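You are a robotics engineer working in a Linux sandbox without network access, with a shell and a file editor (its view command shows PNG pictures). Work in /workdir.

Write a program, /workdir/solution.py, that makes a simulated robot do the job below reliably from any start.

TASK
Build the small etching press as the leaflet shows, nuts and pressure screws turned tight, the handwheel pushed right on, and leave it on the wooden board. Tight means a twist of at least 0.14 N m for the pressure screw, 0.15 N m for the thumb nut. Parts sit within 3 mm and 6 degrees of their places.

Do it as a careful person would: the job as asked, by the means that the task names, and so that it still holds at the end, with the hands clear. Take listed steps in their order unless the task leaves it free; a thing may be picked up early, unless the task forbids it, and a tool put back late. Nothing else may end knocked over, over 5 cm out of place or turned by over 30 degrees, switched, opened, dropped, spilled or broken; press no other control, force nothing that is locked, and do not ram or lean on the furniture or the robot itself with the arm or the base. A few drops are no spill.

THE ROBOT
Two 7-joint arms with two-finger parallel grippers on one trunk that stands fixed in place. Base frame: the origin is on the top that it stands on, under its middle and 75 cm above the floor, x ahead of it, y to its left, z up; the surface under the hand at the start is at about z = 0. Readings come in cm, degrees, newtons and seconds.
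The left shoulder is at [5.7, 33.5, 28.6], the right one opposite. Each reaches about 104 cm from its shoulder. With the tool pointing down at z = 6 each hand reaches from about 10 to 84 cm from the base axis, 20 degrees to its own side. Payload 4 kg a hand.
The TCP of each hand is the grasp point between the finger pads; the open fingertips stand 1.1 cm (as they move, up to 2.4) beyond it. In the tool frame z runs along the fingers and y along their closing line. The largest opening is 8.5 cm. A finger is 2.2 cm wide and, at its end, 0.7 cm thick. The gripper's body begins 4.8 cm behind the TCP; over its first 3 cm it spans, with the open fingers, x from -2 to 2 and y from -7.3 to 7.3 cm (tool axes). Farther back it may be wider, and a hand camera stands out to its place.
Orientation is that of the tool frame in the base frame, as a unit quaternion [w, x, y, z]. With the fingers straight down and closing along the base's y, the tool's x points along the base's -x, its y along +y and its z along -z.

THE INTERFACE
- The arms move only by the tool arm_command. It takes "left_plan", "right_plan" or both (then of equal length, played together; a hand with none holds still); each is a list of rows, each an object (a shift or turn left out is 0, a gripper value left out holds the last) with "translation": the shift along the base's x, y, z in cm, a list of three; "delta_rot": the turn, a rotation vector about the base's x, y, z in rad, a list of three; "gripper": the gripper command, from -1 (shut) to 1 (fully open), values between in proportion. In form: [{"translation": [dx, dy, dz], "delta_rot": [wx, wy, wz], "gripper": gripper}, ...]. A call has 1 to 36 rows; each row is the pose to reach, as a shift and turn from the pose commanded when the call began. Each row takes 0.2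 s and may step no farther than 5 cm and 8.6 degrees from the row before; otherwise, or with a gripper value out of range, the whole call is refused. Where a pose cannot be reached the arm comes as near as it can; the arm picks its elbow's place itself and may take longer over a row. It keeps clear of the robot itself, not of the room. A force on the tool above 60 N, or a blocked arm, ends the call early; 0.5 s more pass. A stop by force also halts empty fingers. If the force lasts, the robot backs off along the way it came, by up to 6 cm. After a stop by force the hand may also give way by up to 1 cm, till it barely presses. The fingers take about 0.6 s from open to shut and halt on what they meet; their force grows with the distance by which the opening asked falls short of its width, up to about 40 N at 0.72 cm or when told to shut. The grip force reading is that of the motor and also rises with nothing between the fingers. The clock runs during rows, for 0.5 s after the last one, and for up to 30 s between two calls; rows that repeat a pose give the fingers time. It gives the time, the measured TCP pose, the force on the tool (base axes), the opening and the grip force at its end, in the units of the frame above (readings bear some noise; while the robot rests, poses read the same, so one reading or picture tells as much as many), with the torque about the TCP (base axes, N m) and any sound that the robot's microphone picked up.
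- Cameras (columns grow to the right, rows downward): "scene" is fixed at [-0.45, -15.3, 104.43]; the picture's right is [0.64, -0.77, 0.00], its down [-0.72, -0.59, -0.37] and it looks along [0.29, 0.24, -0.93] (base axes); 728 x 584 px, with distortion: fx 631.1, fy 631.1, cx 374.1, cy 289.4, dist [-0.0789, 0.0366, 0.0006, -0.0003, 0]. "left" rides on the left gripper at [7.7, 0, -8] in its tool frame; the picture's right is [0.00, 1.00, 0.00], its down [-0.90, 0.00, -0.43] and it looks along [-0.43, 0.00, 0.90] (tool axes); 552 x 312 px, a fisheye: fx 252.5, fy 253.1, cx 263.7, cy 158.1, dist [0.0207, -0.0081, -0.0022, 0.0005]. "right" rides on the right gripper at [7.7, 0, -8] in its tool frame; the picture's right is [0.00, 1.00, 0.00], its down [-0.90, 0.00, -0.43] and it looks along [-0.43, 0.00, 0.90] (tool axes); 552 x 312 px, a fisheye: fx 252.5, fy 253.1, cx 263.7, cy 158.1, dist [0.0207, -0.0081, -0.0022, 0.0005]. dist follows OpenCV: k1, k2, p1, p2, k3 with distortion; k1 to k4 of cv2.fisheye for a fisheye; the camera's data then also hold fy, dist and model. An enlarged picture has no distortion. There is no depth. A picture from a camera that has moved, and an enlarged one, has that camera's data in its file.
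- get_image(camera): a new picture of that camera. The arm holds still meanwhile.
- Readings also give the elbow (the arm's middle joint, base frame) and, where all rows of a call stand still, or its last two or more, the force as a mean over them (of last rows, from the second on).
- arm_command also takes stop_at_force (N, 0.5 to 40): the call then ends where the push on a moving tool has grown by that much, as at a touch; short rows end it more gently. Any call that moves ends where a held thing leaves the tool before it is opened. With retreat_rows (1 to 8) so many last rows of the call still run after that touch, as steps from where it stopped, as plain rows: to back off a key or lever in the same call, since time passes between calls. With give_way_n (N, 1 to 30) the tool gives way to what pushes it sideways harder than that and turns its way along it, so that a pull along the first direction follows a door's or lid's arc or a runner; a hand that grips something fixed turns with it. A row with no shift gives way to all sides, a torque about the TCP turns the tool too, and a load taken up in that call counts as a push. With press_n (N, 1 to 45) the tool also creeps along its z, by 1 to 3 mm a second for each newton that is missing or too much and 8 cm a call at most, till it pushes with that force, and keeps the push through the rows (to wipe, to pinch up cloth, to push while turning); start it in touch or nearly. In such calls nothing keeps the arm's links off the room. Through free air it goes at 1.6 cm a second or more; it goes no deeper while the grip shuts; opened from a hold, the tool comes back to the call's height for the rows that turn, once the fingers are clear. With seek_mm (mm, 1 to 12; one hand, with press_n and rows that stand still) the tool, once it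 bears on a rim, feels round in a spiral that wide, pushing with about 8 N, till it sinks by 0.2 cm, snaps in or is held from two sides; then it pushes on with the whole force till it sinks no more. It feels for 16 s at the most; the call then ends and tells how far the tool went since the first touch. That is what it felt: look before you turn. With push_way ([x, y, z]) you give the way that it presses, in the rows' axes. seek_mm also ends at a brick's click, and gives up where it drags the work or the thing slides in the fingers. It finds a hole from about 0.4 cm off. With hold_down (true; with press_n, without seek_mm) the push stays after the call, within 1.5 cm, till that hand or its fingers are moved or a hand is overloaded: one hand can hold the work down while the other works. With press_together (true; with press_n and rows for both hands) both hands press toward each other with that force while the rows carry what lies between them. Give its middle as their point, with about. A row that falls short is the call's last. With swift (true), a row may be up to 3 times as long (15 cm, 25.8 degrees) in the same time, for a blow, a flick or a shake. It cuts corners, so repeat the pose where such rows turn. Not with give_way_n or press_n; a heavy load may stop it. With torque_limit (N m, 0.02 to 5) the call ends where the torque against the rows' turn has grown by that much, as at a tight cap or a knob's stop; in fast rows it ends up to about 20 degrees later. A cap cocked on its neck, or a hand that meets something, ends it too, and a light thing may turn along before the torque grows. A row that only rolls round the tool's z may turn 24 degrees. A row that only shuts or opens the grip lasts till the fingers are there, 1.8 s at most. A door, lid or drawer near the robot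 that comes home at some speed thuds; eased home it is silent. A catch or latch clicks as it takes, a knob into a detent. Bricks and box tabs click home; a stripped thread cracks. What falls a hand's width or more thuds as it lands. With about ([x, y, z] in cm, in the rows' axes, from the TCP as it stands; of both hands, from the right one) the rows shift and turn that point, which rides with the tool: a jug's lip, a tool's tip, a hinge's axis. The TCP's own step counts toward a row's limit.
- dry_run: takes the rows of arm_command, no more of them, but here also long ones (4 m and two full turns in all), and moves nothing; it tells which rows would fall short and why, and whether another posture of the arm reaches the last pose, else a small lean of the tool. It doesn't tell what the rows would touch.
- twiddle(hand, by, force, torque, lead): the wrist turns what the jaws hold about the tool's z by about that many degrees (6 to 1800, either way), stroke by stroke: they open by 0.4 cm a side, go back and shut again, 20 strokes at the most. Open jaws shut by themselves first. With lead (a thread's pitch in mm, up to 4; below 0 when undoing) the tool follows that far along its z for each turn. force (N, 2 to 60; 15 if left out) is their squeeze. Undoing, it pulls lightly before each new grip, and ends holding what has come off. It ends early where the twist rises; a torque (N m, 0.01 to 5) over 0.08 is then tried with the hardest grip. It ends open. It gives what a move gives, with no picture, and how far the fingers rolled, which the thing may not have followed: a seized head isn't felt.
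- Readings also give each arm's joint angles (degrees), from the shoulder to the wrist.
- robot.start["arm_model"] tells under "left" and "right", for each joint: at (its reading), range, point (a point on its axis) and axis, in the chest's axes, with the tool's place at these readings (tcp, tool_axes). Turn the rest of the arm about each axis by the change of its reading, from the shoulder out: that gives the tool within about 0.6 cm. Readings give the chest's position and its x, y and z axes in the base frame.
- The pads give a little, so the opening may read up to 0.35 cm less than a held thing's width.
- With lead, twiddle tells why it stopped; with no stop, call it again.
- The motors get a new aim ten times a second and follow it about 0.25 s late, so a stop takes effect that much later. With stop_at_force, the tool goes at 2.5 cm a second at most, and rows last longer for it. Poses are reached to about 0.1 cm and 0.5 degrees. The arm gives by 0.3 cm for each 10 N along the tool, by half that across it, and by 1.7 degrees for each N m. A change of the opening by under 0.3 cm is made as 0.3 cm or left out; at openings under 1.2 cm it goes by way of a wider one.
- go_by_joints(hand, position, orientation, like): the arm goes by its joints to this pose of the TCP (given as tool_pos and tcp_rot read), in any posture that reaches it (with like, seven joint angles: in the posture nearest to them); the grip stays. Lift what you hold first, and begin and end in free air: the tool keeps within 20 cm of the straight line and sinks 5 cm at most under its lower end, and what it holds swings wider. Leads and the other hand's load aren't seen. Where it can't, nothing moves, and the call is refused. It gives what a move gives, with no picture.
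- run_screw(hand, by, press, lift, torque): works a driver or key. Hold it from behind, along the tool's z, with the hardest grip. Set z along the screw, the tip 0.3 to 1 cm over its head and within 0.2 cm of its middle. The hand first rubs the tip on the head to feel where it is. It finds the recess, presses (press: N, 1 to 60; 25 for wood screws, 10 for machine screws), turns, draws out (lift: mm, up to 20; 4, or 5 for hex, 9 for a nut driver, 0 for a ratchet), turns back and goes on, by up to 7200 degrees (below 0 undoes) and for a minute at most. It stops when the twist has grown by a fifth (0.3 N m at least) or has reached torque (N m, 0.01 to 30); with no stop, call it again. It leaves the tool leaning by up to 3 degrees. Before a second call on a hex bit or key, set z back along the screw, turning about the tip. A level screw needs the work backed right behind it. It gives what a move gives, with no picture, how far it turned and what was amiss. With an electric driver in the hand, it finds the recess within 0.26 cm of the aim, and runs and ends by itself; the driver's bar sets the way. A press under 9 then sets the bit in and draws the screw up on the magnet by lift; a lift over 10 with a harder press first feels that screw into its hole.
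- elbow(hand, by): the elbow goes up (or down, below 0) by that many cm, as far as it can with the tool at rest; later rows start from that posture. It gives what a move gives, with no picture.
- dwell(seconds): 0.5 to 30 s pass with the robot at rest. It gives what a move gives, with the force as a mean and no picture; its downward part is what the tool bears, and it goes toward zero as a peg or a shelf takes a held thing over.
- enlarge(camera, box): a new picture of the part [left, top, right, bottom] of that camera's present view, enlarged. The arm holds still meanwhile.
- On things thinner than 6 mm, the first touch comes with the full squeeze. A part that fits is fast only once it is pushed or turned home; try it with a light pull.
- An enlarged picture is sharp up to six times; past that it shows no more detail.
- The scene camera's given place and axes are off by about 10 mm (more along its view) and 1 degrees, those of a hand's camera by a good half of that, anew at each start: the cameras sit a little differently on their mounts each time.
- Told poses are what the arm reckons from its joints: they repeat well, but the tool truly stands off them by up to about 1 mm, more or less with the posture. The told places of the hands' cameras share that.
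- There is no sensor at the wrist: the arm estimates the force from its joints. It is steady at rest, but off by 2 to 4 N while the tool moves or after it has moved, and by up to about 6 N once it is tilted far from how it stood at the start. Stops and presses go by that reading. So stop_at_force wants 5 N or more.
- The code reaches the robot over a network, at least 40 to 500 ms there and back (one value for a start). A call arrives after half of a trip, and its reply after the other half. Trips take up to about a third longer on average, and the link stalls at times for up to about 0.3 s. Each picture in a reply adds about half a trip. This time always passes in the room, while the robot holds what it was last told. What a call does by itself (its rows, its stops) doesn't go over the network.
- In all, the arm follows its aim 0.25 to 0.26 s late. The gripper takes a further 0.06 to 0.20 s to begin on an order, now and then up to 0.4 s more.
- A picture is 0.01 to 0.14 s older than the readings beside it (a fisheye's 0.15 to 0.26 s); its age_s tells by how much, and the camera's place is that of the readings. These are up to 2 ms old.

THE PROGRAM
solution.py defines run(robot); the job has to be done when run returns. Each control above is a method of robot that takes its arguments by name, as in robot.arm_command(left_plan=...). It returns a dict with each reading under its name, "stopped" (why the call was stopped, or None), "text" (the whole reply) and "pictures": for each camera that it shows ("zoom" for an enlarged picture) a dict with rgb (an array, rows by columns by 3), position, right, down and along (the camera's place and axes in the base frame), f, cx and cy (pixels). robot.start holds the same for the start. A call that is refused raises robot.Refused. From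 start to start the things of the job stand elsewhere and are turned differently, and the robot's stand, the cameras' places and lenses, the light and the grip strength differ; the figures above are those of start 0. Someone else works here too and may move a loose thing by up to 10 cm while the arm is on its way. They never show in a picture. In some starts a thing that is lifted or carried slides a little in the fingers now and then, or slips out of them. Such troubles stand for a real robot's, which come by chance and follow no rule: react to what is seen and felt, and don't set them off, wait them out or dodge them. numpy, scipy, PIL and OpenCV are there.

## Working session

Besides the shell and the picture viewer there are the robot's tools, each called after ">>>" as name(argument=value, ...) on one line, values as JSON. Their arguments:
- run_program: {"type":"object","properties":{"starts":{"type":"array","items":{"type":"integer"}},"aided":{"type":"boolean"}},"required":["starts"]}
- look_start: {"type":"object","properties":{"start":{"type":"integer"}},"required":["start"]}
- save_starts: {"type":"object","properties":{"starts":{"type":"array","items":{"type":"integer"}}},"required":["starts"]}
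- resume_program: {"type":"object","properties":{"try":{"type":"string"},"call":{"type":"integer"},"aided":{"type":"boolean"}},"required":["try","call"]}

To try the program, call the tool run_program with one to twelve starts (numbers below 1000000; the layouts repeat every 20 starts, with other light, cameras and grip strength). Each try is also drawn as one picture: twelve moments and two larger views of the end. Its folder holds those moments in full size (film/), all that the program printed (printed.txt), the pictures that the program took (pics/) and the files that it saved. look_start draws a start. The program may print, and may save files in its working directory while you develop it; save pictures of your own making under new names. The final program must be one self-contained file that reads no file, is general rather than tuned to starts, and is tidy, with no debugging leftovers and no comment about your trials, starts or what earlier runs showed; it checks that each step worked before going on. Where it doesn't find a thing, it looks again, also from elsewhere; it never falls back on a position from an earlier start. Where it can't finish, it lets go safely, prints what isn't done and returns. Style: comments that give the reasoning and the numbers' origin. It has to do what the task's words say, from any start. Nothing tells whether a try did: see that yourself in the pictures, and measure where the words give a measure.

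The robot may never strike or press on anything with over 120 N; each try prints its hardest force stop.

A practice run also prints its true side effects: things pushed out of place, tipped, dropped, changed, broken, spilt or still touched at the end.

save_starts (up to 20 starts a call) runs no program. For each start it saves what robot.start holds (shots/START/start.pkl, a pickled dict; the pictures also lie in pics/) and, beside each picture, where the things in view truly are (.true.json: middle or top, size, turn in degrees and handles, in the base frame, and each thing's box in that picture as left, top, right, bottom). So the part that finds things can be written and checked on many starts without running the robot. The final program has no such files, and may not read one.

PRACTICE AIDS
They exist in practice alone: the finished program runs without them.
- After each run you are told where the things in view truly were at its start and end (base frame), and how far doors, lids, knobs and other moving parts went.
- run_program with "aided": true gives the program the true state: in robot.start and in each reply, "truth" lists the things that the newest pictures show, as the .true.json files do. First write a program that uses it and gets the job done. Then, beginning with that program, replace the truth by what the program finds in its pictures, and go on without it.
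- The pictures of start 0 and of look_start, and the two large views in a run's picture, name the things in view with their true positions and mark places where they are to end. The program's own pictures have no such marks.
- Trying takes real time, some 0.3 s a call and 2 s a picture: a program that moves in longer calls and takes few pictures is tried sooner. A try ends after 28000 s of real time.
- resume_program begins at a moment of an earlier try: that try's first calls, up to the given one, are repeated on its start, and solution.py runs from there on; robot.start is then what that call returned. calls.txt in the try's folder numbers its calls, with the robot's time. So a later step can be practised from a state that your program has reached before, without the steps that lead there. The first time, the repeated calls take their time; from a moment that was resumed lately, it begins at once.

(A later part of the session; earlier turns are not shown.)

```bash
cd /workdir; cat dev/sub.py; for d in runs/020_start*; do echo == $d; awk '/STATE 17/{f=1} f' $d/log.txt | grep -E ' (in|sought|pushed|backed|after|measure) ' | cut -c1-210; done
```

```text
def sub(path, old, new):
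    path = '/workdir/src/' + path
    s = open(path).read(); assert s.count(old) == 1, (path, old, s.count(old)); open(path, 'w').write(s.replace(old, new))
== runs/020_start50
STATE 17 after call 672
[707|2369s] backed [-0.098 -0.048  0.039] left [40.45 16.15  9.1 ] [ 30.86  -0.18 176.75] F [ 3.8  0.1 -0.5] M [-0.05, 0.4, -0.09] w 0.000 32.200
[708|2372s] in 1.73 right [22.05 16.42  7.97] [  -0.18  -12.79 -179.55] F [-14.6  -0.8   4.3] M [0.04, -0.31, 0.09] w 8.000 41.900
[710|2391s] sought 1.41 right [22.38 16.51  8.  ] [  0.36  13.12 179.18] F [-16.4  -3.    1.7] M [-0.13, -0.18, -0.03] w 8.000 41.700
[710|2391s] after left [40.45 16.15  9.1 ] [ 30.86  -0.18 176.75] F [ 3.8  0.1 -0.5] M [-0.05, 0.4, -0.09] w 0.000 32.200
[723|2413s] measure [22.911 16.419  7.289] [-7.64  1.1  -0.15] 0.957 [-9.167  0.056  6.409] [-0.    1.08  0.08] -> v101_measure
[733|2439s] backed [-0.147  0.055  0.066] left [40.59 16.32  9.12] [ 30.88  -0.18 176.87] F [1.5 0.1 0.6] M [0.03, 0.16, -0.24] w 0.000 31.800
[734|2444s] pushed [ 0.032  0.046 -0.013] right [22.71 16.41  8.07] [  -1.08   -0.36 -179.88] F [-16.    0.9   1.7] M [-0.22, -0.16, 0.01] w 6.390 0.000
[735|2446s] after left [40.59 16.32  9.12] [ 30.88  -0.18 176.87] F [1.5 0.1 0.6] M [0.03, 0.16, -0.24] w 0.000 31.800
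[746|2464s] measure [24.282 16.385  7.342] [-7.63  0.35  0.09] 0.965 [-7.869 -0.074  6.442] [-0.01  0.35  0.39] -> v102_measure
[751|2468s] measure [32.113 16.234  4.852] [ 0.46  0.27 -0.58] 0.892 [ 0.031 -0.046  3.952] [ 0.33  0.25 -0.24] -> v103_measure
STATE 18 after call 751
== runs/020_start51
STATE 17 after call 659
[697|2336s] backed [-0.097  0.029  0.03 ] right [40.36  6.1   9.08] [ 31.1    0.18 177.06] F [4.2 0.  0.4] M [0.29, 0.15, 0.07] w 0.000 34.200
[698|2339s] in 1.78 left [21.95  6.11  7.96] [  1.44 -12.22 179.35] F [-19.8   0.5   0.3] M [-0.39, -0.14, -0.18] w 8.010 43.700
[700|2358s] sought 1.51 left [22.22  6.17  8.  ] [  1.97 -11.48 179.05] F [-22.9  -4.8  -2.9] M [-0.4, -0.19, -0.39] w 8.010 43.600
[700|2358s] after right [40.36  6.1   9.08] [ 31.1    0.18 177.06] F [4.2 0.  0.4] M [0.29, 0.15, 0.07] w 0.000 34.200
[713|2388s] measure [22.698  6.341  7.26 ] [ 7.36  1.08 -0.36] 0.884 [-9.336  0.096  6.363] [-0.15  1.1   0.32] -> v097_measure
[722|2415s] backed [-0.07  -0.032  0.076] right [40.62  6.02  9.15] [ 30.88  -0.18 176.87] F [ 2.5 -1.5  1. ] M [0.31, -0.08, -0.1] w 0.000 33.400
[723|2421s] pushed [ 0.067  0.004 -0.03 ] left [22.7   6.25  8.07] [  1.61  -0.18 178.85] F [-24.   -3.5   0.8] M [-0.07, -0.04, -0.23] w 6.400 0.200
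[724|2422s] after right [40.62  6.02  9.15] [ 30.88  -0.18 176.87] F [ 2.5 -1.5  1. ] M [0.31, -0.08, -0.1] w 0.000 33.400
[734|2441s] measure [24.354  6.31   7.302] [ 7.51  0.53 -0.77] 0.983 [-7.765  0.04   6.405] [ 0.    0.58 -0.11] -> v098_measure
[739|2446s] measure [32.108  6.267  4.913] [ 0.19  0.13 -0.83] 0.949 [0.042 0.082 4.015] [ 0.17  0.14 -0.2 ] -> v099_measure
STATE 18 after call 739
== runs/020_start52
STATE 17 after call 718
[756|2376s] backed [0.038 0.002 0.026] right [40.49  1.06  9.14] [ 30.39  -0.18 177.3 ] F [ 2.1 -1.5 -1.4] M [0.09, 0.06, 0.0] w 0.000 30.800
[757|2379s] in 1.56 left [22.09  1.27  8.03] [  0.9   16.68 178.65] F [-14.9   0.9   0.9] M [0.06, -0.26, 0.11] w 8.010 40.400
[757|2379s] after right [40.49  1.06  9.14] [ 30.39  -0.18 177.3 ] F [ 2.1 -1.5 -1.4] M [0.09, 0.06, 0.0] w 0.000 30.800
[772|2403s] measure [22.619  1.068  7.296] [-10.99   0.94  -0.34] 0.890 [-9.256 -0.007  6.396] [ 0.09  0.95 -0.47] -> v107_measure
[784|2435s] backed [ 0.038 -0.036  0.007] right [40.57  1.05  9.1 ] [ 30.2    0.18 177.22] F [ 2.1 -1.   0. ] M [0.09, -0.15, -0.1] w 0.000 30.100
[785|2440s] pushed [ 0.086  0.005 -0.013] left [22.56  1.08  8.09] [ 0.23  0.34 -0.57] F [-24.2  -0.2   5.7] M [-0.1, -0.56, 0.04] w 6.400 0.800
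[786|2442s] after right [40.57  1.05  9.1 ] [ 30.2    0.18 177.22] F [ 2.1 -1.   0. ] M [0.09, -0.15, -0.1] w 0.000 30.100
[799|2459s] measure [24.181  1.147  7.329] [-11.09   0.26   0.02] 0.905 [-7.688  0.042  6.427] [-0.01  0.3   0.05] -> v108_measure
[806|2479s] measure [31.901  0.966  4.913] [ 0.11 -0.22  0.27] 0.882 [ 0.003 -0.061  3.987] [ 0.09 -0.17  0.25] -> v109_measure
STATE 18 after call 806
== runs/020_start53
STATE 17 after call 686
[724|2426s] backed [-0.117 -0.044 -0.006] right [40.37  0.95  9.07] [ 30.84   0.18 176.64] F [2.3 0.9 0.5] M [-0.19, -0.13, 0.04] w 0.000 20.700
[725|2429s] in 1.74 left [21.95  1.32  7.91] [  1.26  21.   178.19] F [-12.5  -2.5   3.3] M [0.08, 0.19, -0.12] w 8.000 30.700
[727|2448s] sought 1.27 left [22.43  1.37  7.92] [  1.43  20.63 178.12] F [-14.7  -2.3  -2.1] M [-0.21, 0.0, -0.1] w 8.000 30.800
[727|2448s] after right [40.37  0.95  9.07] [ 30.84   0.18 176.64] F [2.3 0.9 0.5] M [-0.19, -0.13, 0.04] w 0.000 20.700
[742|2472s] measure [22.956  1.2    7.265] [-13.27   0.69  -0.85] 0.928 [-9.002  0.051  6.375] [ 0.02  0.59 -0.44] -> v100_measure
[754|2504s] backed [-0.075  0.07   0.078] right [40.54  1.07  9.15] [ 31.23  -0.36 176.8 ] F [3.1 1.4 0.2] M [-0.26, -0.05, 0.07] w 0.000 21.300
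[755|2509s] pushed [0.093 0.008 0.057] left [22.65  1.16  8.15] [ 0.11  0.69 -1.26] F [-18.1  -0.7   3.7] M [-0.22, 0.19, 0.09] w 6.390 0.500
[756|2510s] after right [40.54  1.07  9.15] [ 31.23  -0.36 176.8 ] F [3.1 1.4 0.2] M [-0.26, -0.05, 0.07] w 0.000 21.300
[769|2536s] measure [24.241  1.213  7.355] [-13.34   0.3   -0.6 ] 0.876 [-7.768  0.084  6.465] [-0.04  0.23 -0.16] -> v101_measure
[775|2548s] measure [32.068  1.083  4.87 ] [-0.05  0.04 -0.4 ] 0.901 [0.082 0.015 3.964] [-0.06  0.05 -0.04] -> v102_measure
STATE 18 after call 775
== runs/020_start54
STATE 17 after call 684
[716|2352s] backed [-0.093 -0.034  0.112] right [40.41 -4.01  9.21] [ 31.27  -0.72 177.03] F [ 4.4 -0.2  1.7] M [0.12, -0.04, -0.1] w 0.000 15.600
[717|2356s] in 1.48 left [22.23 -3.84  7.95] [ -0.     0.54 179.66] F [-12.4  -0.8  -1.9] M [-0.26, -0.13, -0.02] w 7.890 25.100
[717|2356s] after right [40.41 -4.01  9.21] [ 31.27  -0.72 177.03] F [ 4.4 -0.2  1.7] M [0.12, -0.04, -0.1] w 0.000 15.600
[729|2377s] measure [22.738 -3.903  7.3  ] [-11.21   0.31  -0.52] 0.903 [-9.182  0.068  6.392] [-0.04  0.34 -0.15] -> v103_measure
[738|2402s] backed [-0.096 -0.026  0.037] right [40.48 -4.12  9.15] [ 31.21   0.   176.69] F [ 2.3 -0.8  1.1] M [-0.17, -0.14, 0.05] w 0.000 14.900
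[739|2407s] pushed [ 0.101 -0.041 -0.001] left [22.62 -4.01  8.11] [  0.72  -0.54 179.42] F [-18.4   0.9   2.3] M [-0.21, -0.11, 0.0] w 6.450 0.500
[740|2408s] after right [40.48 -4.12  9.15] [ 31.21   0.   176.69] F [ 2.3 -0.8  1.1] M [-0.17, -0.14, 0.05] w 0.000 14.900
[750|2425s] measure [24.265 -3.905  7.311] [-11.21   0.22  -0.33] 0.995 [-7.718  0.037  6.387] [-0.02  0.3  -0.04] -> v104_measure
[755|2430s] measure [31.943 -3.974  4.852] [ 0.1  -0.25 -0.5 ] 0.948 [-0.038  0.005  3.927] [ 0.14 -0.13 -0.23] -> v105_measure
STATE 18 after call 755
== runs/020_start55
STATE 17 after call 626
[665|2318s] backed [-0.033  0.031 -0.019] right [40.51  5.98  9.06] [ 31.23  -0.18 176.8 ] F [ 3.2 -0.6 -0.3] M [0.2, -0.14, -0.06] w 0.000 18.500
[666|2322s] in 1.68 left [22.03  6.18  7.9 ] [  0.54   6.1  179.21] F [-15.9  -2.3   1.2] M [-0.25, 0.08, -0.06] w 7.880 27.900
   <667 arm_command> the left tool went since the first touch: [0.04, -0.13, -0.04] | stopped in row 3 (left hand): it sank and bears again, or is held from two sides; the commanded pose is now the measured one
[668|2330s] sought 1.63 left [22.08  6.09  7.87] [  0.54   6.11 179.44] F [-13.4  -0.1   2.8] M [-0.09, 0.25, -0.04] w 7.880 27.800
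[668|2330s] after right [40.51  5.98  9.06] [ 31.23  -0.18 176.8 ] F [ 3.2 -0.6 -0.3] M [0.2, -0.14, -0.06] w 0.000 18.500
[681|2359s] measure [22.619  6.11   7.263] [-13.88   0.61  -0.13] 0.816 [-9.368 -0.001  6.371] [-0.01  0.56  0.28] -> v097_measure
[690|2384s] backed [-0.036 -0.028  0.038] right [40.61  5.93  9.1 ] [ 31.41  -0.54 176.77] F [ 3.7 -0.7  0.1] M [0.25, -0.24, -0.06] w 0.000 18.000
[691|2390s] pushed [0.053 0.109 0.024] left [22.64  6.22  8.12] [  0.72  -0.54 178.97] F [-23.6  -1.6   3.2] M [-0.45, -0.11, -0.03] w 6.400 0.500
[692|2391s] after right [40.61  5.93  9.1 ] [ 31.41  -0.54 176.77] F [ 3.7 -0.7  0.1] M [0.25, -0.24, -0.06] w 0.000 18.000
[702|2409s] measure [24.304  6.122  7.317] [-13.89   0.18  -0.7 ] 0.949 [-7.731  0.043  6.424] [-0.01  0.07 -0.2 ] -> v098_measure
[707|2414s] measure [31.972  5.99   4.858] [ 0.47 -0.27 -0.59] 0.911 [-0.051 -0.049  3.969] [ 0.41 -0.29 -0.11] -> v099_measure
STATE 18 after call 707
== runs/020_start56
STATE 17 after call 630
[666|2382s] backed [-0.042 -0.042  0.001] right [40.46  6.06  9.03] [ 30.54  -0.18 176.93] F [ 3.7 -0.4  1.6] M [-0.15, -0.45, -0.25] w 0.000 34.100
[667|2385s] in 1.71 left [22.07  6.22  8.02] [  1.25   4.48 179.25] F [-16.3  -3.    3.9] M [0.28, -0.21, -0.19] w 7.880 43.100
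[669|2404s] sought 1.33 left [22.45  6.21  8.2 ] [  1.62   2.69 179.51] F [-18.2  -1.3  -5.7] M [0.16, -0.04, -0.03] w 7.880 43.700
[669|2404s] after right [40.46  6.06  9.03] [ 30.54  -0.18 176.93] F [ 3.7 -0.4  1.6] M [-0.15, -0.45, -0.25] w 0.000 34.100
[682|2436s] measure [22.943  6.126  7.296] [-12.5    0.98  -0.2 ] 0.975 [-9.085 -0.021  6.43 ] [ 0.02  0.93 -0.18] -> v096_measure
[691|2465s] backed [-0.028  0.02  -0.036] right [40.66  6.13  9.  ] [ 31.19   0.   176.58] F [ 4.  -0.2  1.1] M [-0.14, -0.24, -0.24] w 0.000 33.800
[692|2470s] pushed [ 0.091  0.102 -0.069] left [22.72  6.25  8.  ] [  1.26  -0.36 179.42] F [-24.2  -3.6   0.3] M [0.08, -0.34, -0.05] w 6.400 0.600
[693|2472s] after right [40.66  6.13  9.  ] [ 31.19   0.   176.58] F [ 4.  -0.2  1.1] M [-0.14, -0.24, -0.24] w 0.000 33.800
[703|2492s] measure [24.362  6.11   7.288] [-12.53   0.48   0.32] 0.916 [-7.688  0.005  6.411] [0.01 0.5  0.35] -> v097_measure
[708|2498s] measure [32.077  6.028  4.833] [ 0.16 -0.12 -0.08] 0.889 [ 0.016 -0.07   3.956] [ 0.2  -0.12 -0.01] -> v098_measure
STATE 18 after call 708
== runs/020_start57
STATE 17 after call 636
[674|2319s] backed [-0.117 -0.042  0.04 ] right [40.4   5.9   9.12] [ 30.73   0.18 177.01] F [1.9 0.3 2.2] M [-0.18, -0.11, 0.04] w 0.000 31.700
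[675|2322s] in 1.79 left [21.98  6.2   8.65] [  1.8   7.  179.4] F [-15.6  -1.3   2.5] M [-0.11, 0.35, -0.11] w 7.880 42.000
   <676 arm_command> the left tool went since the first touch: [0.07, -0.03, -0.03] | stopped in row 3 (left hand): it sank and bears again, or is held from two sides; the commanded pose is now the measured one
[677|2335s] sought 1.69 left [22.09  6.2   8.66] [  2.33   5.74 179.32] F [-14.5  -2.2   3.2] M [0.25, 0.43, -0.25] w 7.880 42.400
[677|2335s] after right [40.4   5.9   9.12] [ 30.73   0.18 177.01] F [1.9 0.3 2.2] M [-0.18, -0.11, 0.04] w 0.000 31.700
[690|2364s] measure [22.574  6.083  7.283] [-14.51   1.85  -0.13] 0.986 [-9.447  0.016  6.384] [ 0.03  1.85 -0.08] -> v093_measure
[699|2391s] backed [-0.129 -0.048  0.024] right [40.55  5.93  9.11] [ 31.1   -0.36 177.06] F [2.2 0.9 0.1] M [-0.21, -0.19, 0.12] w 0.000 31.400
   <700 arm_command> stopped in row 24 (left hand): the force on the tool changed by as much as was asked; the commanded pose now lies on the row's line, as far along as the tool got
[700|2397s] pushed [-0.68   0.023 -0.043] left [21.94  6.09  8.06] [  0.9   0.  179.2] F [ 1.2 -1.  -1.3] M [0.13, 0.43, -0.1] w 6.400 0.000
[701|2398s] after right [40.55  5.93  9.11] [ 31.1   -0.36 177.06] F [2.2 0.9 0.1] M [-0.21, -0.19, 0.12] w 0.000 31.400
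[711|2417s] measure [23.771  6.166  7.281] [-14.47   1.12  -0.78] 0.988 [-8.506  0.036  6.378] [ 0.03  1.01 -0.46] -> v094_measure
[720|2444s] backed [-0.095  0.013  0.128] right [40.84  6.01  9.21] [ 30.63  -0.18 176.44] F [ 3.9 -0.3  1.1] M [0.01, 0.1, -0.07] w 0.000 31.200
[721|2449s] pushed [ 0.073  0.083 -0.007] left [22.95  6.22  8.1 ] [  1.07  -0.54 178.74] F [-22.3  -3.3   3. ] M [0.09, 0.65, 0.11] w 6.400 0.300
[722|2450s] after right [40.84  6.01  9.21] [ 30.63  -0.18 176.44] F [ 3.9 -0.3  1.1] M [0.01, 0.1, -0.07] w 0.000 31.200
[732|2469s] measure [24.544  6.028  7.189] [-14.51   0.15  -0.52] 0.863 [-7.733 -0.067  6.289] [ 0.01  0.09 -0.1 ] -> v095_measure
[737|2474s] measure [32.337  6.032  4.834] [ 0.2  -0.1  -0.57] 0.905 [ 0.047 -0.048  3.94 ] [ 0.21 -0.09 -0.17] -> v096_measure
STATE 18 after call 737
== runs/020_start58
STATE 17 after call 626
[664|2347s] backed [ 0.085 -0.082 -0.002] right [40.5   5.87  9.06] [ 30.2    0.18 177.22] F [ 3.4  4.2 -0.2] M [-0.59, -0.41, 0.0] w 0.000 29.200
[665|2350s] in 1.75 left [21.89  6.22  7.95] [  1.25   2.51 178.95] F [-15.2  -0.9   0.4] M [-0.15, 0.12, 0.01] w 7.870 39.000
[667|2369s] sought 1.37 left [22.26  6.11  7.93] [  0.36   1.26 179.31] F [-18.6   0.8   3.9] M [-0.23, -0.07, -0.03] w 7.870 39.000
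[667|2369s] after right [40.5   5.87  9.06] [ 30.2    0.18 177.22] F [ 3.4  4.2 -0.2] M [-0.59, -0.41, 0.0] w 0.000 29.200
[680|2400s] measure [22.794  6.122  7.239] [-11.76   0.56  -0.15] 0.914 [-9.136  0.009  6.356] [0.01 0.55 0.26] -> v096_measure
[689|2428s] backed [ 0.062 -0.056  0.038] right [40.65  5.91  9.1 ] [ 30.35  -0.9  177.07] F [5.7 3.  0.3] M [-0.47, -0.13, 0.08] w 0.000 28.900
[690|2433s] pushed [ 0.09   0.056 -0.057] left [22.62  6.17  8.03] [  0.54  -0.54 178.74] F [-21.7  -1.4   0.4] M [-0.29, 0.02, -0.03] w 6.390 0.100
[691|2434s] after right [40.65  5.91  9.1 ] [ 30.35  -0.9  177.07] F [5.7 3.  0.3] M [-0.47, -0.13, 0.08] w 0.000 28.900
[701|2454s] measure [24.259  6.111  7.291] [-11.75   0.21  -0.68] 0.985 [-7.687  0.012  6.409] [ 0.03  0.14 -0.17] -> v097_measure
[706|2459s] measure [31.993  5.962  4.84 ] [ 0.38  0.06 -0.78] 0.893 [ 0.054 -0.076  3.944] [ 0.37  0.06 -0.3 ] -> v098_measure
STATE 18 after call 706
== runs/020_start59
STATE 17 after call 599
[637|2157s] backed [-0.065 -0.033 -0.018] right [40.41  6.08  9.07] [ 31.1    0.18 177.06] F [ 1.7 -0.1  1. ] M [-0.07, -0.42, 0.12] w 0.000 27.800
[638|2161s] in 1.93 left [21.76  6.29  7.91] [  1.43   9.32 179.06] F [-19.5  -1.8   1.1] M [0.0, 0.21, -0.03] w 7.880 38.000
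[640|2180s] sought 1.51 left [22.18  6.38  7.91] [  1.43   9.85 178.81] F [-19.2  -5.7  -0.9] M [0.05, 0.04, -0.15] w 7.880 37.500
[640|2180s] after right [40.41  6.08  9.07] [ 31.1    0.18 177.06] F [ 1.7 -0.1  1. ] M [-0.07, -0.42, 0.12] w 0.000 27.800
[653|2208s] measure [22.742  6.311  7.278] [-16.2    1.07  -0.34] 0.857 [-9.302  0.096  6.362] [-0.04  1.05  0.17] -> v090_measure
[662|2233s] backed [-0.1   -0.013  0.084] right [40.6   6.    9.19] [ 30.84  -0.72 176.64] F [ 0.4 -2.3  2.4] M [0.26, -0.48, -0.06] w 0.000 27.900
[663|2239s] pushed [ 0.097  0.064 -0.029] left [22.74  6.28  8.09] [  0.54  -0.72 178.85] F [-26.3  -4.2   3.3] M [0.05, -0.29, 0.08] w 6.400 0.300
[664|2240s] after right [40.6   6.    9.19] [ 30.84  -0.72 176.64] F [ 0.4 -2.3  2.4] M [0.26, -0.48, -0.06] w 0.000 27.900
[674|2258s] measure [24.367  6.272  7.11 ] [-16.21   0.91  -0.09] 0.774 [-7.796  0.08   6.184] [-0.03  0.93  0.11] -> v091_measure
[683|2284s] backed [-0.19  -0.031  0.014] right [40.63  6.07  9.13] [ 30.71   0.18 176.9 ] F [1.  0.8 1.2] M [-0.03, -0.1, 0.01] w 0.000 27.800
[684|2287s] pushed [-0.003  0.128  0.023] left [22.76  6.33  8.15] [  1.07  -0.54 178.96] F [-29.6  -1.6   5.4] M [-0.07, -0.18, 0.05] w 6.400 0.000
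[685|2288s] after right [40.63  6.07  9.13] [ 30.71   0.18 176.9 ] F [1.  0.8 1.2] M [-0.03, -0.1, 0.01] w 0.000 27.800
[695|2306s] measure [24.507  6.328  7.444] [-16.18   0.4   -0.27] 0.949 [-7.667  0.074  6.508] [-0.01  0.41  0.1 ] -> v092_measure
[700|2310s] measure [32.275  6.147  4.892] [-0.06  0.01 -0.3 ] 0.861 [ 0.094 -0.03   3.959] [-0.01  0.06 -0.  ] -> v093_measure
STATE 18 after call 700
== runs/020_start61
STATE 17 after call 895
[933|3512s] backed [-0.013 -0.04   0.006] right [35.41  1.2   8.88] [ 31.27   0.   177.03] F [ 4.  -1.5  0.8] M [0.36, 0.09, -0.22] w 0.000 26.200
[934|3515s] in 1.69 left [17.03  0.72  7.73] [  1.62 -62.63 168.62] F [-17.1   0.8  -1.1] M [-0.39, 0.12, 0.03] w 7.880 35.700
[936|3534s] sought 1.37 left [17.36  0.81  7.77] [  2.16 -62.78 168.56] F [-17.8  -1.8  -2.8] M [-0.26, 0.38, 0.04] w 7.880 35.500
[936|3534s] after right [35.41  1.2   8.88] [ 31.27   0.   177.03] F [ 4.  -1.5  0.8] M [0.36, 0.09, -0.22] w 0.000 26.200
[951|3564s] measure [17.828  1.405  7.166] [-7.57  1.19  0.61] 0.995 [-9.16   0.092  6.316] [0.01 1.19 0.73] -> v150_measure
[963|3595s] backed [-0.037  0.009  0.023] right [35.61  1.26  9.04] [ 30.5   -0.18 176.7 ] F [ 5.1  0.  -0.9] M [0.23, 0.19, -0.13] w 0.000 26.200
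[964|3601s] pushed [ 0.102 -0.004 -0.023] left [17.69  1.31  8.03] [  1.44  -0.36 179.42] F [-21.4   0.4   4.9] M [-0.5, 0.03, -0.01] w 6.410 0.100
[965|3602s] after right [35.61  1.26  9.04] [ 30.5   -0.18 176.7 ] F [ 5.1  0.  -0.9] M [0.23, 0.19, -0.13] w 0.000 26.200
[978|3626s] measure [19.297  1.406  7.234] [-7.58  0.53 -0.36] 0.948 [-7.714  0.071  6.418] [-0.01  0.45 -0.09] -> v151_measure
[986|3635s] measure [27.013  1.156  4.63 ] [ 0.19 -0.02  0.12] 0.897 [ 0.012 -0.082  3.877] [ 0.19 -0.09  0.4 ] -> v152_measure
STATE 18 after call 986
== runs/020_start69
STATE 17 after call 638
[670|2396s] backed [-0.043 -0.013  0.057] left [35.49 16.07  9.14] [ 30.92   0.   177.09] F [ 2.7 -2.   0.9] M [0.42, -0.26, -0.28] w 0.000 17.600
[671|2400s] in 1.84 right [16.86 16.21  8.  ] [  -1.44   -2.33 -179.41] F [-16.1   0.4   2.2] M [-0.13, 0.01, 0.05] w 7.880 27.600
   <672 arm_command> the right tool went since the first touch: [0.08, -0.18, 0.06] | stopped in row 3 (right hand): it sank and bears again, or is held from two sides; the commanded pose is now the measured on
[673|2415s] sought 1.69 right [17.01 16.02  8.03] [  -1.97    0.36 -179.07] F [-13.5   1.3  -1.5] M [0.0, 0.0, 0.1] w 7.880 27.900
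[673|2415s] after left [35.49 16.07  9.14] [ 30.92   0.   177.09] F [ 2.7 -2.   0.9] M [0.42, -0.26, -0.28] w 0.000 17.600
[685|2436s] measure [17.586 16.062  7.323] [-12.22   1.02   0.55] 0.872 [-9.453 -0.102  6.411] [0.07 1.09 0.73] -> v094_measure
[695|2464s] backed [-0.127 -0.013  0.053] left [35.57 16.06  9.15] [ 30.16  -0.18 176.99] F [ 4.  -1.9 -0.3] M [0.29, -0.01, -0.13] w 0.000 17.900
[696|2470s] pushed [-0.069  0.137  0.015] right [17.57 16.3   8.13] [-0.34  0.69  0.34] F [-18.5   2.1   1.5] M [-0.03, 0.14, 0.11] w 6.400 0.500
[697|2471s] after left [35.57 16.06  9.15] [ 30.16  -0.18 176.99] F [ 4.  -1.9 -0.3] M [0.29, -0.01, -0.13] w 0.000 17.900
[707|2489s] measure [19.238 16.235  7.207] [-12.29   0.18  -0.83] 0.849 [-7.831  0.086  6.281] [-0.    0.13 -0.59] -> v095_measure
[712|2494s] measure [27.087 15.973  4.88 ] [ 0.3  -0.17 -0.47] 0.873 [ 0.05  -0.113  3.957] [ 0.29 -0.13 -0.22] -> v096_measure
STATE 18 after call 712
```

```bash
cd /workdir; for d in runs/020_start*; do echo == $d; awk '/STATE 0/{f=1} /STATE 2/{f=0} f' $d/log.txt | grep -E ' (in|sought|measure|plan) ' | cut -c1-170; done
```

```text
== runs/020_start50
[56|132s] plan bearing block 1.965 right [22.717 30.62   3.591] [ -0.01   0.02 -90.42] 0.000
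[74|188s] in 0.03 right [37.42 16.08  5.1 ] [  0.51   0.26 -90.81] F [ 3.7 -0.9  2.1] M [-0.47, 0.14, 0.19] w 1.640 41.800
[80|195s] measure [37.425 16.199  3.184] [ 0.27 -0.05 -0.03] 0.952 [5.503 0.025 2.282] [ 0.21 -0.06  0.  ] -> v008_measure
[80|195s] plan bearing block 2.550 right [43.589 11.371  3.593] [ -0.11  -0.26 129.14] 0.000
   <102 arm_command> stopped in row 4 (right hand): the force on the tool changed by as much as was asked; the commanded pose now lies on the row's line, as far along as 
[102|234s] in 6.39 right [26.32 16.13 11.43] [  1.02   0.51 -90.4 ] F [0.6 0.4 2.2] M [-0.17, 0.08, 0.06] w 1.640 41.800
   <103 arm_command> the right tool went since the first touch: [0.07, -0.1, -6.38] | stopped in row 3 (right hand): it sank and bears again, or is held from two sides; t
[104|242s] sought 0.02 right [26.41 16.06  5.06] [  0.25  -0.13 -90.32] F [-0.1  1.4  0.1] M [-0.35, -0.13, 0.18] w 1.640 41.700
[110|248s] measure [26.416 16.228  3.277] [ 0.49 -0.18  0.2 ] 0.923 [-5.477  0.019  2.368] [ 0.37 -0.23  0.31] -> v011_measure
== runs/020_start51
[56|136s] plan bearing block 1.966 right [22.78  20.603  3.592] [  0.02   0.03 -90.18] 0.000
[75|202s] in 0.06 right [37.28  6.04  5.03] [ -0.13   0.38 -90.4 ] F [ 0.1 -1.8  1.6] M [0.2, 0.14, 0.0] w 1.640 43.500
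[81|209s] measure [37.31   6.113  3.247] [ 0.16 -0.23 -0.58] 0.955 [5.53  0.056 2.342] [ 0.13 -0.2  -0.56] -> v008_measure
[81|209s] plan bearing block 1.976 right [44.872 -3.939  3.597] [  0.03  -0.15 -90.84] 0.000
[101|245s] in 0.06 right [26.3   6.05  5.07] [ -0.13   0.25 -90.16] F [0.3 0.3 1.2] M [-0.09, 0.03, 0.04] w 1.640 43.800
[107|252s] measure [26.283  6.055  3.162] [-0.31  0.11 -0.28] 0.970 [-5.476  0.011  2.257] [-0.34  0.03 -0.27] -> v011_measure
== runs/020_start52
[57|132s] plan bearing block 1.972 right [29.825 15.575  3.592] [ -0.07   0.04 -90.15] 0.000
   <77 arm_command> stopped in row 4 (right hand): the force on the tool changed by as much as was asked; the commanded pose now lies on the row's line, as far along as t
[77|188s] in 6.41 right [37.28  1.02 11.39] [  0.13   0.25 -90.49] F [-1.8 -1.8 -1.6] M [0.24, 0.08, 0.07] w 1.650 40.600
   <78 arm_command> the right tool went since the first touch: [0.06, -0.04, -6.39] | stopped in row 3 (right hand): it sank and bears again, or is held from two sides; t
[79|195s] sought 0.02 right [37.35  1.01  5.  ] [ -0.25  -0.13 -90.65] F [ 0.6 -1.9 -0.2] M [0.09, 0.31, 0.23] w 1.650 40.900
[85|201s] measure [37.392  1.142  3.223] [ 0.02 -0.04 -0.56] 0.919 [5.5   0.038 2.316] [ 0.02 -0.01 -0.49] -> v008_measure
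[85|201s] plan bearing block 1.979 right [22.817 15.564  3.591] [ -0.05   0.07 -89.88] 0.000
   <104 arm_command> stopped in row 4 (right hand): the force on the tool changed by as much as was asked; the commanded pose now lies on the row's line, as far along as 
[104|227s] in 6.39 right [26.28  1.13 11.34] [  0.13   0.   -90.32] F [-0.5 -1.1 -0.3] M [0.22, 0.21, 0.15] w 1.650 40.400
   <105 arm_command> the right tool went since the first touch: [0.1, 0.0, -6.39] | stopped in row 3 (right hand): it sank and bears again, or is held from two sides; the
[106|236s] sought 0.01 right [26.4   1.1   4.96] [ -0.64  -0.13 -90.16] F [-1.  -2.2 -2.1] M [0.25, 0.09, 0.2] w 1.650 40.900
[112|243s] measure [26.419  1.118  3.123] [-0.08 -0.17  0.06] 0.985 [-5.473 -0.002  2.198] [-0.16 -0.19 -0.03] -> v011_measure
== runs/020_start53
[57|131s] plan bearing block 1.973 right [22.812 15.646  3.59 ] [ -0.04  -0.   -90.13] 0.000
[75|191s] in 0.04 right [37.29  1.1   5.12] [ -0.13  -0.25 -90.32] F [-1.6 -0.1  1.1] M [0.08, -0.29, 0.07] w 1.640 31.100
[81|198s] measure [37.282  1.125  3.185] [-0.06 -0.68 -0.2 ] 0.900 [5.521 0.014 2.299] [-0.09 -0.66 -0.09] -> v008_measure
[81|198s] plan bearing block 2.412 right [44.959 -5.46   3.594] [ -0.05  -0.2  159.54] 0.000
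   <103 arm_command> stopped in row 3 (right hand): the force on the tool changed by as much as was asked; the commanded pose now lies on the row's line, as far along as 
[103|231s] in 6.40 right [26.23  1.13 11.39] [  0.25   0.25 -90.  ] F [0.1 0.1 1. ] M [0.05, -0.08, 0.14] w 1.640 30.700
   <104 arm_command> the right tool went since the first touch: [0.11, 0.02, -6.37] | stopped in row 3 (right hand): it sank and bears again, or is held from two sides; t
[105|241s] sought 0.03 right [26.35  1.14  5.02] [ -0.25   0.25 -89.92] F [ 0.8 -0.2 -0.4] M [-0.11, -0.1, 0.02] w 1.640 30.400
[111|248s] measure [26.345  1.201  3.276] [ 0.41 -0.42 -0.02] 0.852 [-5.433  0.05   2.386] [ 0.36 -0.43  0.04] -> v011_measure
[125|267s] measure [26.322  1.152  3.232] [ 0.25 -0.42 -0.35] 0.826 [-5.448  0.017  2.341] [ 0.18 -0.43 -0.29] -> v012_measure
== runs/020_start54
[57|132s] plan bearing block 1.965 right [22.929 10.554  3.591] [  0.02   0.01 -90.05] 0.000
   <77 arm_command> stopped in row 4 (right hand): the force on the tool changed by as much as was asked; the commanded pose now lies on the row's line, as far along as t
[77|187s] in 6.26 right [37.29 -3.99 11.32] [  0.     0.13 -90.32] F [ 0.9 -0.4  0.5] M [-0.06, -0.05, 0.13] w 1.650 25.000
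   <78 arm_command> the right tool went since the first touch: [-0.08, 0.12, -6.24] | stopped in row 3 (right hand): it sank and bears again, or is held from two sides; t
[79|196s] sought 0.01 right [37.23 -3.87  5.07] [  0.51   0.   -89.92] F [-0.5  1.5  0.2] M [-0.12, -0.22, 0.21] w 1.650 25.000
[85|202s] measure [37.261 -3.876  3.157] [-0.09  0.19 -0.05] 0.991 [5.496 0.009 2.247] [-0.1   0.2  -0.05] -> v008_measure
[85|202s] plan bearing block 1.971 right [29.913 10.553  3.591] [ -0.02   0.04 -90.13] 0.000
   <103 arm_command> stopped in row 3 (right hand): the force on the tool changed by as much as was asked; the commanded pose now lies on the row's line, as far along as 
[103|227s] in 6.39 right [26.22 -3.83 11.43] [  0.     0.13 -89.92] F [0.4 0.2 1. ] M [-0.07, 0.0, 0.25] w 1.650 24.700
   <104 arm_command> the right tool went since the first touch: [0.06, -0.01, -6.37] | stopped in row 3 (right hand): it sank and bears again, or is held from two sides; 
[105|235s] sought 0.04 right [26.29 -3.81  5.08] [ -0.76  -0.38 -89.84] F [ 0.1 -0.8  1.7] M [0.1, 0.04, 0.25] w 1.650 24.600
[111|241s] measure [26.299 -3.919  3.155] [-0.31  0.17  0.06] 0.933 [-5.473  0.013  2.25 ] [-0.33  0.09  0.  ] -> v011_measure
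== runs/020_start55
[56|130s] plan bearing block 1.969 right [22.718 20.631  3.592] [  0.02   0.06 -90.32] 0.000
[75|189s] in 0.04 right [37.29  6.11  4.99] [  0.13  -0.38 -89.59] F [0.2 1.1 0.4] M [-0.2, -0.06, 0.07] w 1.630 27.800
[81|196s] measure [37.28   6.241  3.171] [-0.13 -0.15  0.11] 0.934 [5.509 0.002 2.271] [-0.14 -0.11  0.34] -> v008_measure
[81|196s] plan bearing block 1.978 right [29.733 20.615  3.592] [ -0.01   0.09 -90.19] 0.000
   <101 arm_command> stopped in row 4 (right hand): the force on the tool changed by as much as was asked; the commanded pose now lies on the row's line, as far along as 
[101|223s] in 6.28 right [26.32  6.35 11.3 ] [  0.13   0.13 -89.19] F [-0.1  3.2  0.7] M [-0.11, -0.07, -0.02] w 1.630 27.300
   <102 arm_command> the right tool went since the first touch: [-0.06, -0.12, -6.2] | stopped in row 3 (right hand): it sank and bears again, or is held from two sides; 
[103|234s] sought 0.05 right [26.28  6.23  5.07] [ -0.89  -1.65 -89.51] F [0.6 1.1 0.9] M [-0.2, 0.11, 0.04] w 1.630 27.900
[109|241s] measure [26.279  6.172  3.14 ] [-0.21 -0.08  0.12] 0.871 [-5.467 -0.03   2.234] [-0.28 -0.06  0.27] -> v011_measure
== runs/020_start56
[56|149s] plan bearing block 1.960 right [22.782 20.626  3.592] [ -0.01   0.01 -90.12] 0.000
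[76|217s] in 0.05 right [37.28  6.09  5.03] [  0.38  -0.25 -90.65] F [2.8 0.9 2.3] M [0.06, -0.06, -0.11] w 1.640 44.100
[82|225s] measure [37.247  6.202  3.282] [ 0.41  0.06 -0.16] 0.972 [5.496 0.024 2.386] [0.39 0.1  0.02] -> v008_measure
[96|248s] measure [37.273  6.145  3.234] [ 0.07  0.34 -0.19] 0.893 [5.517 0.029 2.338] [ 0.05  0.39 -0.01] -> v009_measure
[96|248s] plan bearing block 1.984 right [29.785 20.624  3.591] [ -0.09   0.04 -90.16] 0.000
[116|287s] in 0.07 right [26.25  6.17  5.07] [  0.     0.13 -90.16] F [ 1.3 -4.2  0.6] M [0.48, -0.13, 0.07] w 1.640 43.800
[122|296s] measure [26.253  6.182  3.192] [-0.07 -0.03 -0.06] 0.910 [-5.491  0.016  2.305] [-0.14 -0.03  0.06] -> v012_measure
== runs/020_start57
[57|140s] plan bearing block 1.972 right [29.788 20.559  3.592] [ -0.09   0.02 -90.05] 0.000
[75|202s] in 0.03 right [37.26  6.03  5.1 ] [  0.13   0.13 -90.  ] F [0.4 0.  1.9] M [-0.14, -0.01, 0.04] w 1.640 41.600
[81|209s] measure [37.295  6.077  3.168] [-0.18  0.56  0.04] 0.898 [5.505 0.007 2.281] [-0.17  0.58  0.14] -> v008_measure
[81|209s] plan bearing block 1.976 right [22.779 20.57   3.59 ] [ -0.06  -0.01 -90.11] 0.000
   <101 arm_command> stopped in row 4 (right hand): the force on the tool changed by as much as was asked; the commanded pose now lies on the row's line, as far along as 
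[101|241s] in 6.42 right [26.24  6.1  11.4 ] [  0.13  -0.13 -89.35] F [0.6 0.8 1.9] M [-0.26, -0.08, -0.09] w 1.640 41.600
   <102 arm_command> the right tool went since the first touch: [0.06, 0.01, -6.33] | stopped in row 3 (right hand): it sank and bears again, or is held from two sides; t
[103|248s] sought 0.09 right [26.31  6.09  5.07] [ -0.13  -0.13 -89.84] F [-1.1 -1.8  4.9] M [0.06, -0.2, 0.03] w 1.640 41.600
[109|256s] measure [26.277  6.126  3.269] [ 0.56  0.93 -0.23] 0.818 [-5.464  0.009  2.379] [ 0.55  0.91 -0.24] -> v011_measure
[123|278s] measure [26.288  6.198  3.414] [ 0.88  0.93 -0.34] 0.858 [-5.468  0.102  2.516] [ 0.86  0.91 -0.27] -> v012_measure
[137|299s] measure [26.309  6.112  3.252] [ 0.29  0.89 -0.21] 0.873 [-5.458  0.014  2.352] [ 0.26  0.86 -0.15] -> v013_measure
== runs/020_start58
[56|143s] plan bearing block 1.964 right [22.785 20.623  3.592] [ -0.02   0.02 -90.16] 0.000
[75|205s] in 0.02 right [37.32  6.1   5.01] [ -0.51   0.13 -90.49] F [-0.4  1.1 -1. ] M [-0.26, -0.13, 0.04] w 1.640 39.000
[81|212s] measure [37.348  6.174  3.194] [ 0.22 -0.16 -0.8 ] 0.937 [5.529 0.031 2.301] [ 0.19 -0.14 -0.53] -> v008_measure
[81|212s] plan bearing block 1.981 right [29.796 20.603  3.591] [ -0.09   0.04 -90.3 ] 0.000
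[101|250s] in 0.06 right [26.29  6.11  5.08] [ -0.13   0.38 -89.84] F [1.5 0.2 0.3] M [-0.26, 0.15, 0.02] w 1.640 38.000
[107|257s] measure [26.314  6.123  3.116] [-0.06 -0.04  0.04] 0.971 [-5.49  -0.015  2.227] [-0.13 -0.07  0.19] -> v011_measure
== runs/020_start59
[57|132s] plan bearing block 1.968 right [22.784 20.648  3.591] [ -0.02   0.03 -89.85] 0.000
[75|192s] in 0.04 right [37.24  6.05  5.04] [  0.64   0.25 -89.84] F [-0.5  1.1  1.4] M [-0.3, -0.14, 0.0] w 1.650 37.600
[81|199s] measure [37.266  6.135  3.198] [-0.09  0.12  0.01] 0.901 [5.499 0.03  2.299] [-0.11  0.07 -0.01] -> v008_measure
[81|199s] plan bearing block 1.977 right [29.789 20.644  3.593] [ -0.09   0.02 -90.03] 0.000
[101|232s] in 0.04 right [26.24  6.12  5.03] [  0.51  -0.13 -89.84] F [0.5 0.8 3.2] M [-0.3, 0.02, 0.05] w 1.650 38.200
[107|238s] measure [26.274  6.103  3.219] [-0.13 -0.04  0.12] 0.912 [-5.497 -0.017  2.282] [-0.18 -0.11  0.1 ] -> v011_measure
== runs/020_start61
[56|152s] plan bearing block 1.972 right [24.926 15.464  3.591] [ -0.04   0.05 -90.12] 0.000
[76|220s] in 0.03 right [32.3   1.11  5.01] [  0.25   0.64 -90.  ] F [ 0.4 -1.3  0. ] M [0.19, 0.02, 0.08] w 1.660 36.000
[82|228s] measure [32.306  1.165  3.198] [0.   0.15 0.02] 0.977 [5.488 0.041 2.297] [-0.01  0.18 -0.  ] -> v008_measure
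[82|228s] plan bearing block 1.983 right [17.954 15.457  3.59 ] [ -0.08   0.05 -90.1 ] 0.000
[102|265s] in 0.02 right [21.28  1.12  4.99] [  0.38  -0.38 -90.16] F [1.1 0.5 0.8] M [0.07, 0.21, -0.04] w 1.660 35.800
[108|273s] measure [21.317  1.167  3.191] [0.08 0.15 0.01] 0.994 [-5.504  0.013  2.289] [ 0.03  0.14 -0.11] -> v011_measure
== runs/020_start69
[53|135s] plan bearing block 1.985 right [24.799 30.611  3.591] [ -0.13   0.01 -89.97] 0.000
[73|198s] in 0.05 right [32.34 16.    5.04] [  0.     0.13 -90.49] F [-1.2  0.2  1.9] M [0.15, 0.02, 0.27] w 1.640 27.500
[79|206s] measure [32.352 16.108  3.146] [-0.2  -0.3  -0.43] 0.865 [5.534 0.009 2.253] [-0.22 -0.26 -0.37] -> v008_measure
[79|206s] plan bearing block 4.328 right [18.138 30.598  3.621] [ -15.75   -0.06 -179.24] 0.000 DETOUR [37.808 11.186  1.7  ] [0. 0. 0.]
[96|241s] in 0.04 right [38.08 11.23  3.63] [ 15.97  -0.18 178.71] F [-1.8  0.   1.1] M [0.21, -0.26, 0.18] w 3.200 27.800
[99|247s] plan bearing block 1.959 right [37.808 11.186  3.593] [  0.  -0. -90.] 0.000
   <117 arm_command> stopped in row 3 (right hand): the force on the tool changed by as much as was asked; the commanded pose now lies on the row's line, as far along as 
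[117|275s] in 6.41 right [21.27 16.15 11.4 ] [  0.25   0.13 -89.84] F [-0.2 -0.3  0. ] M [0.12, 0.09, -0.06] w 1.640 27.900
   <118 arm_command> the right tool went since the first touch: [0.1, -0.07, -6.38] | stopped in row 3 (right hand): it sank and bears again, or is held from two sides; t
[119|285s] sought -0.00 right [21.36 16.07  4.99] [ -0.51   0.   -89.68] F [-0.6  0.   0.5] M [0.02, -0.05, 0.06] w 1.640 28.000
[125|292s] measure [21.343 16.154  3.211] [-0.07  0.12  0.19] 0.881 [-5.48   0.048  2.321] [-0.12  0.11  0.23] -> v013_measure
```

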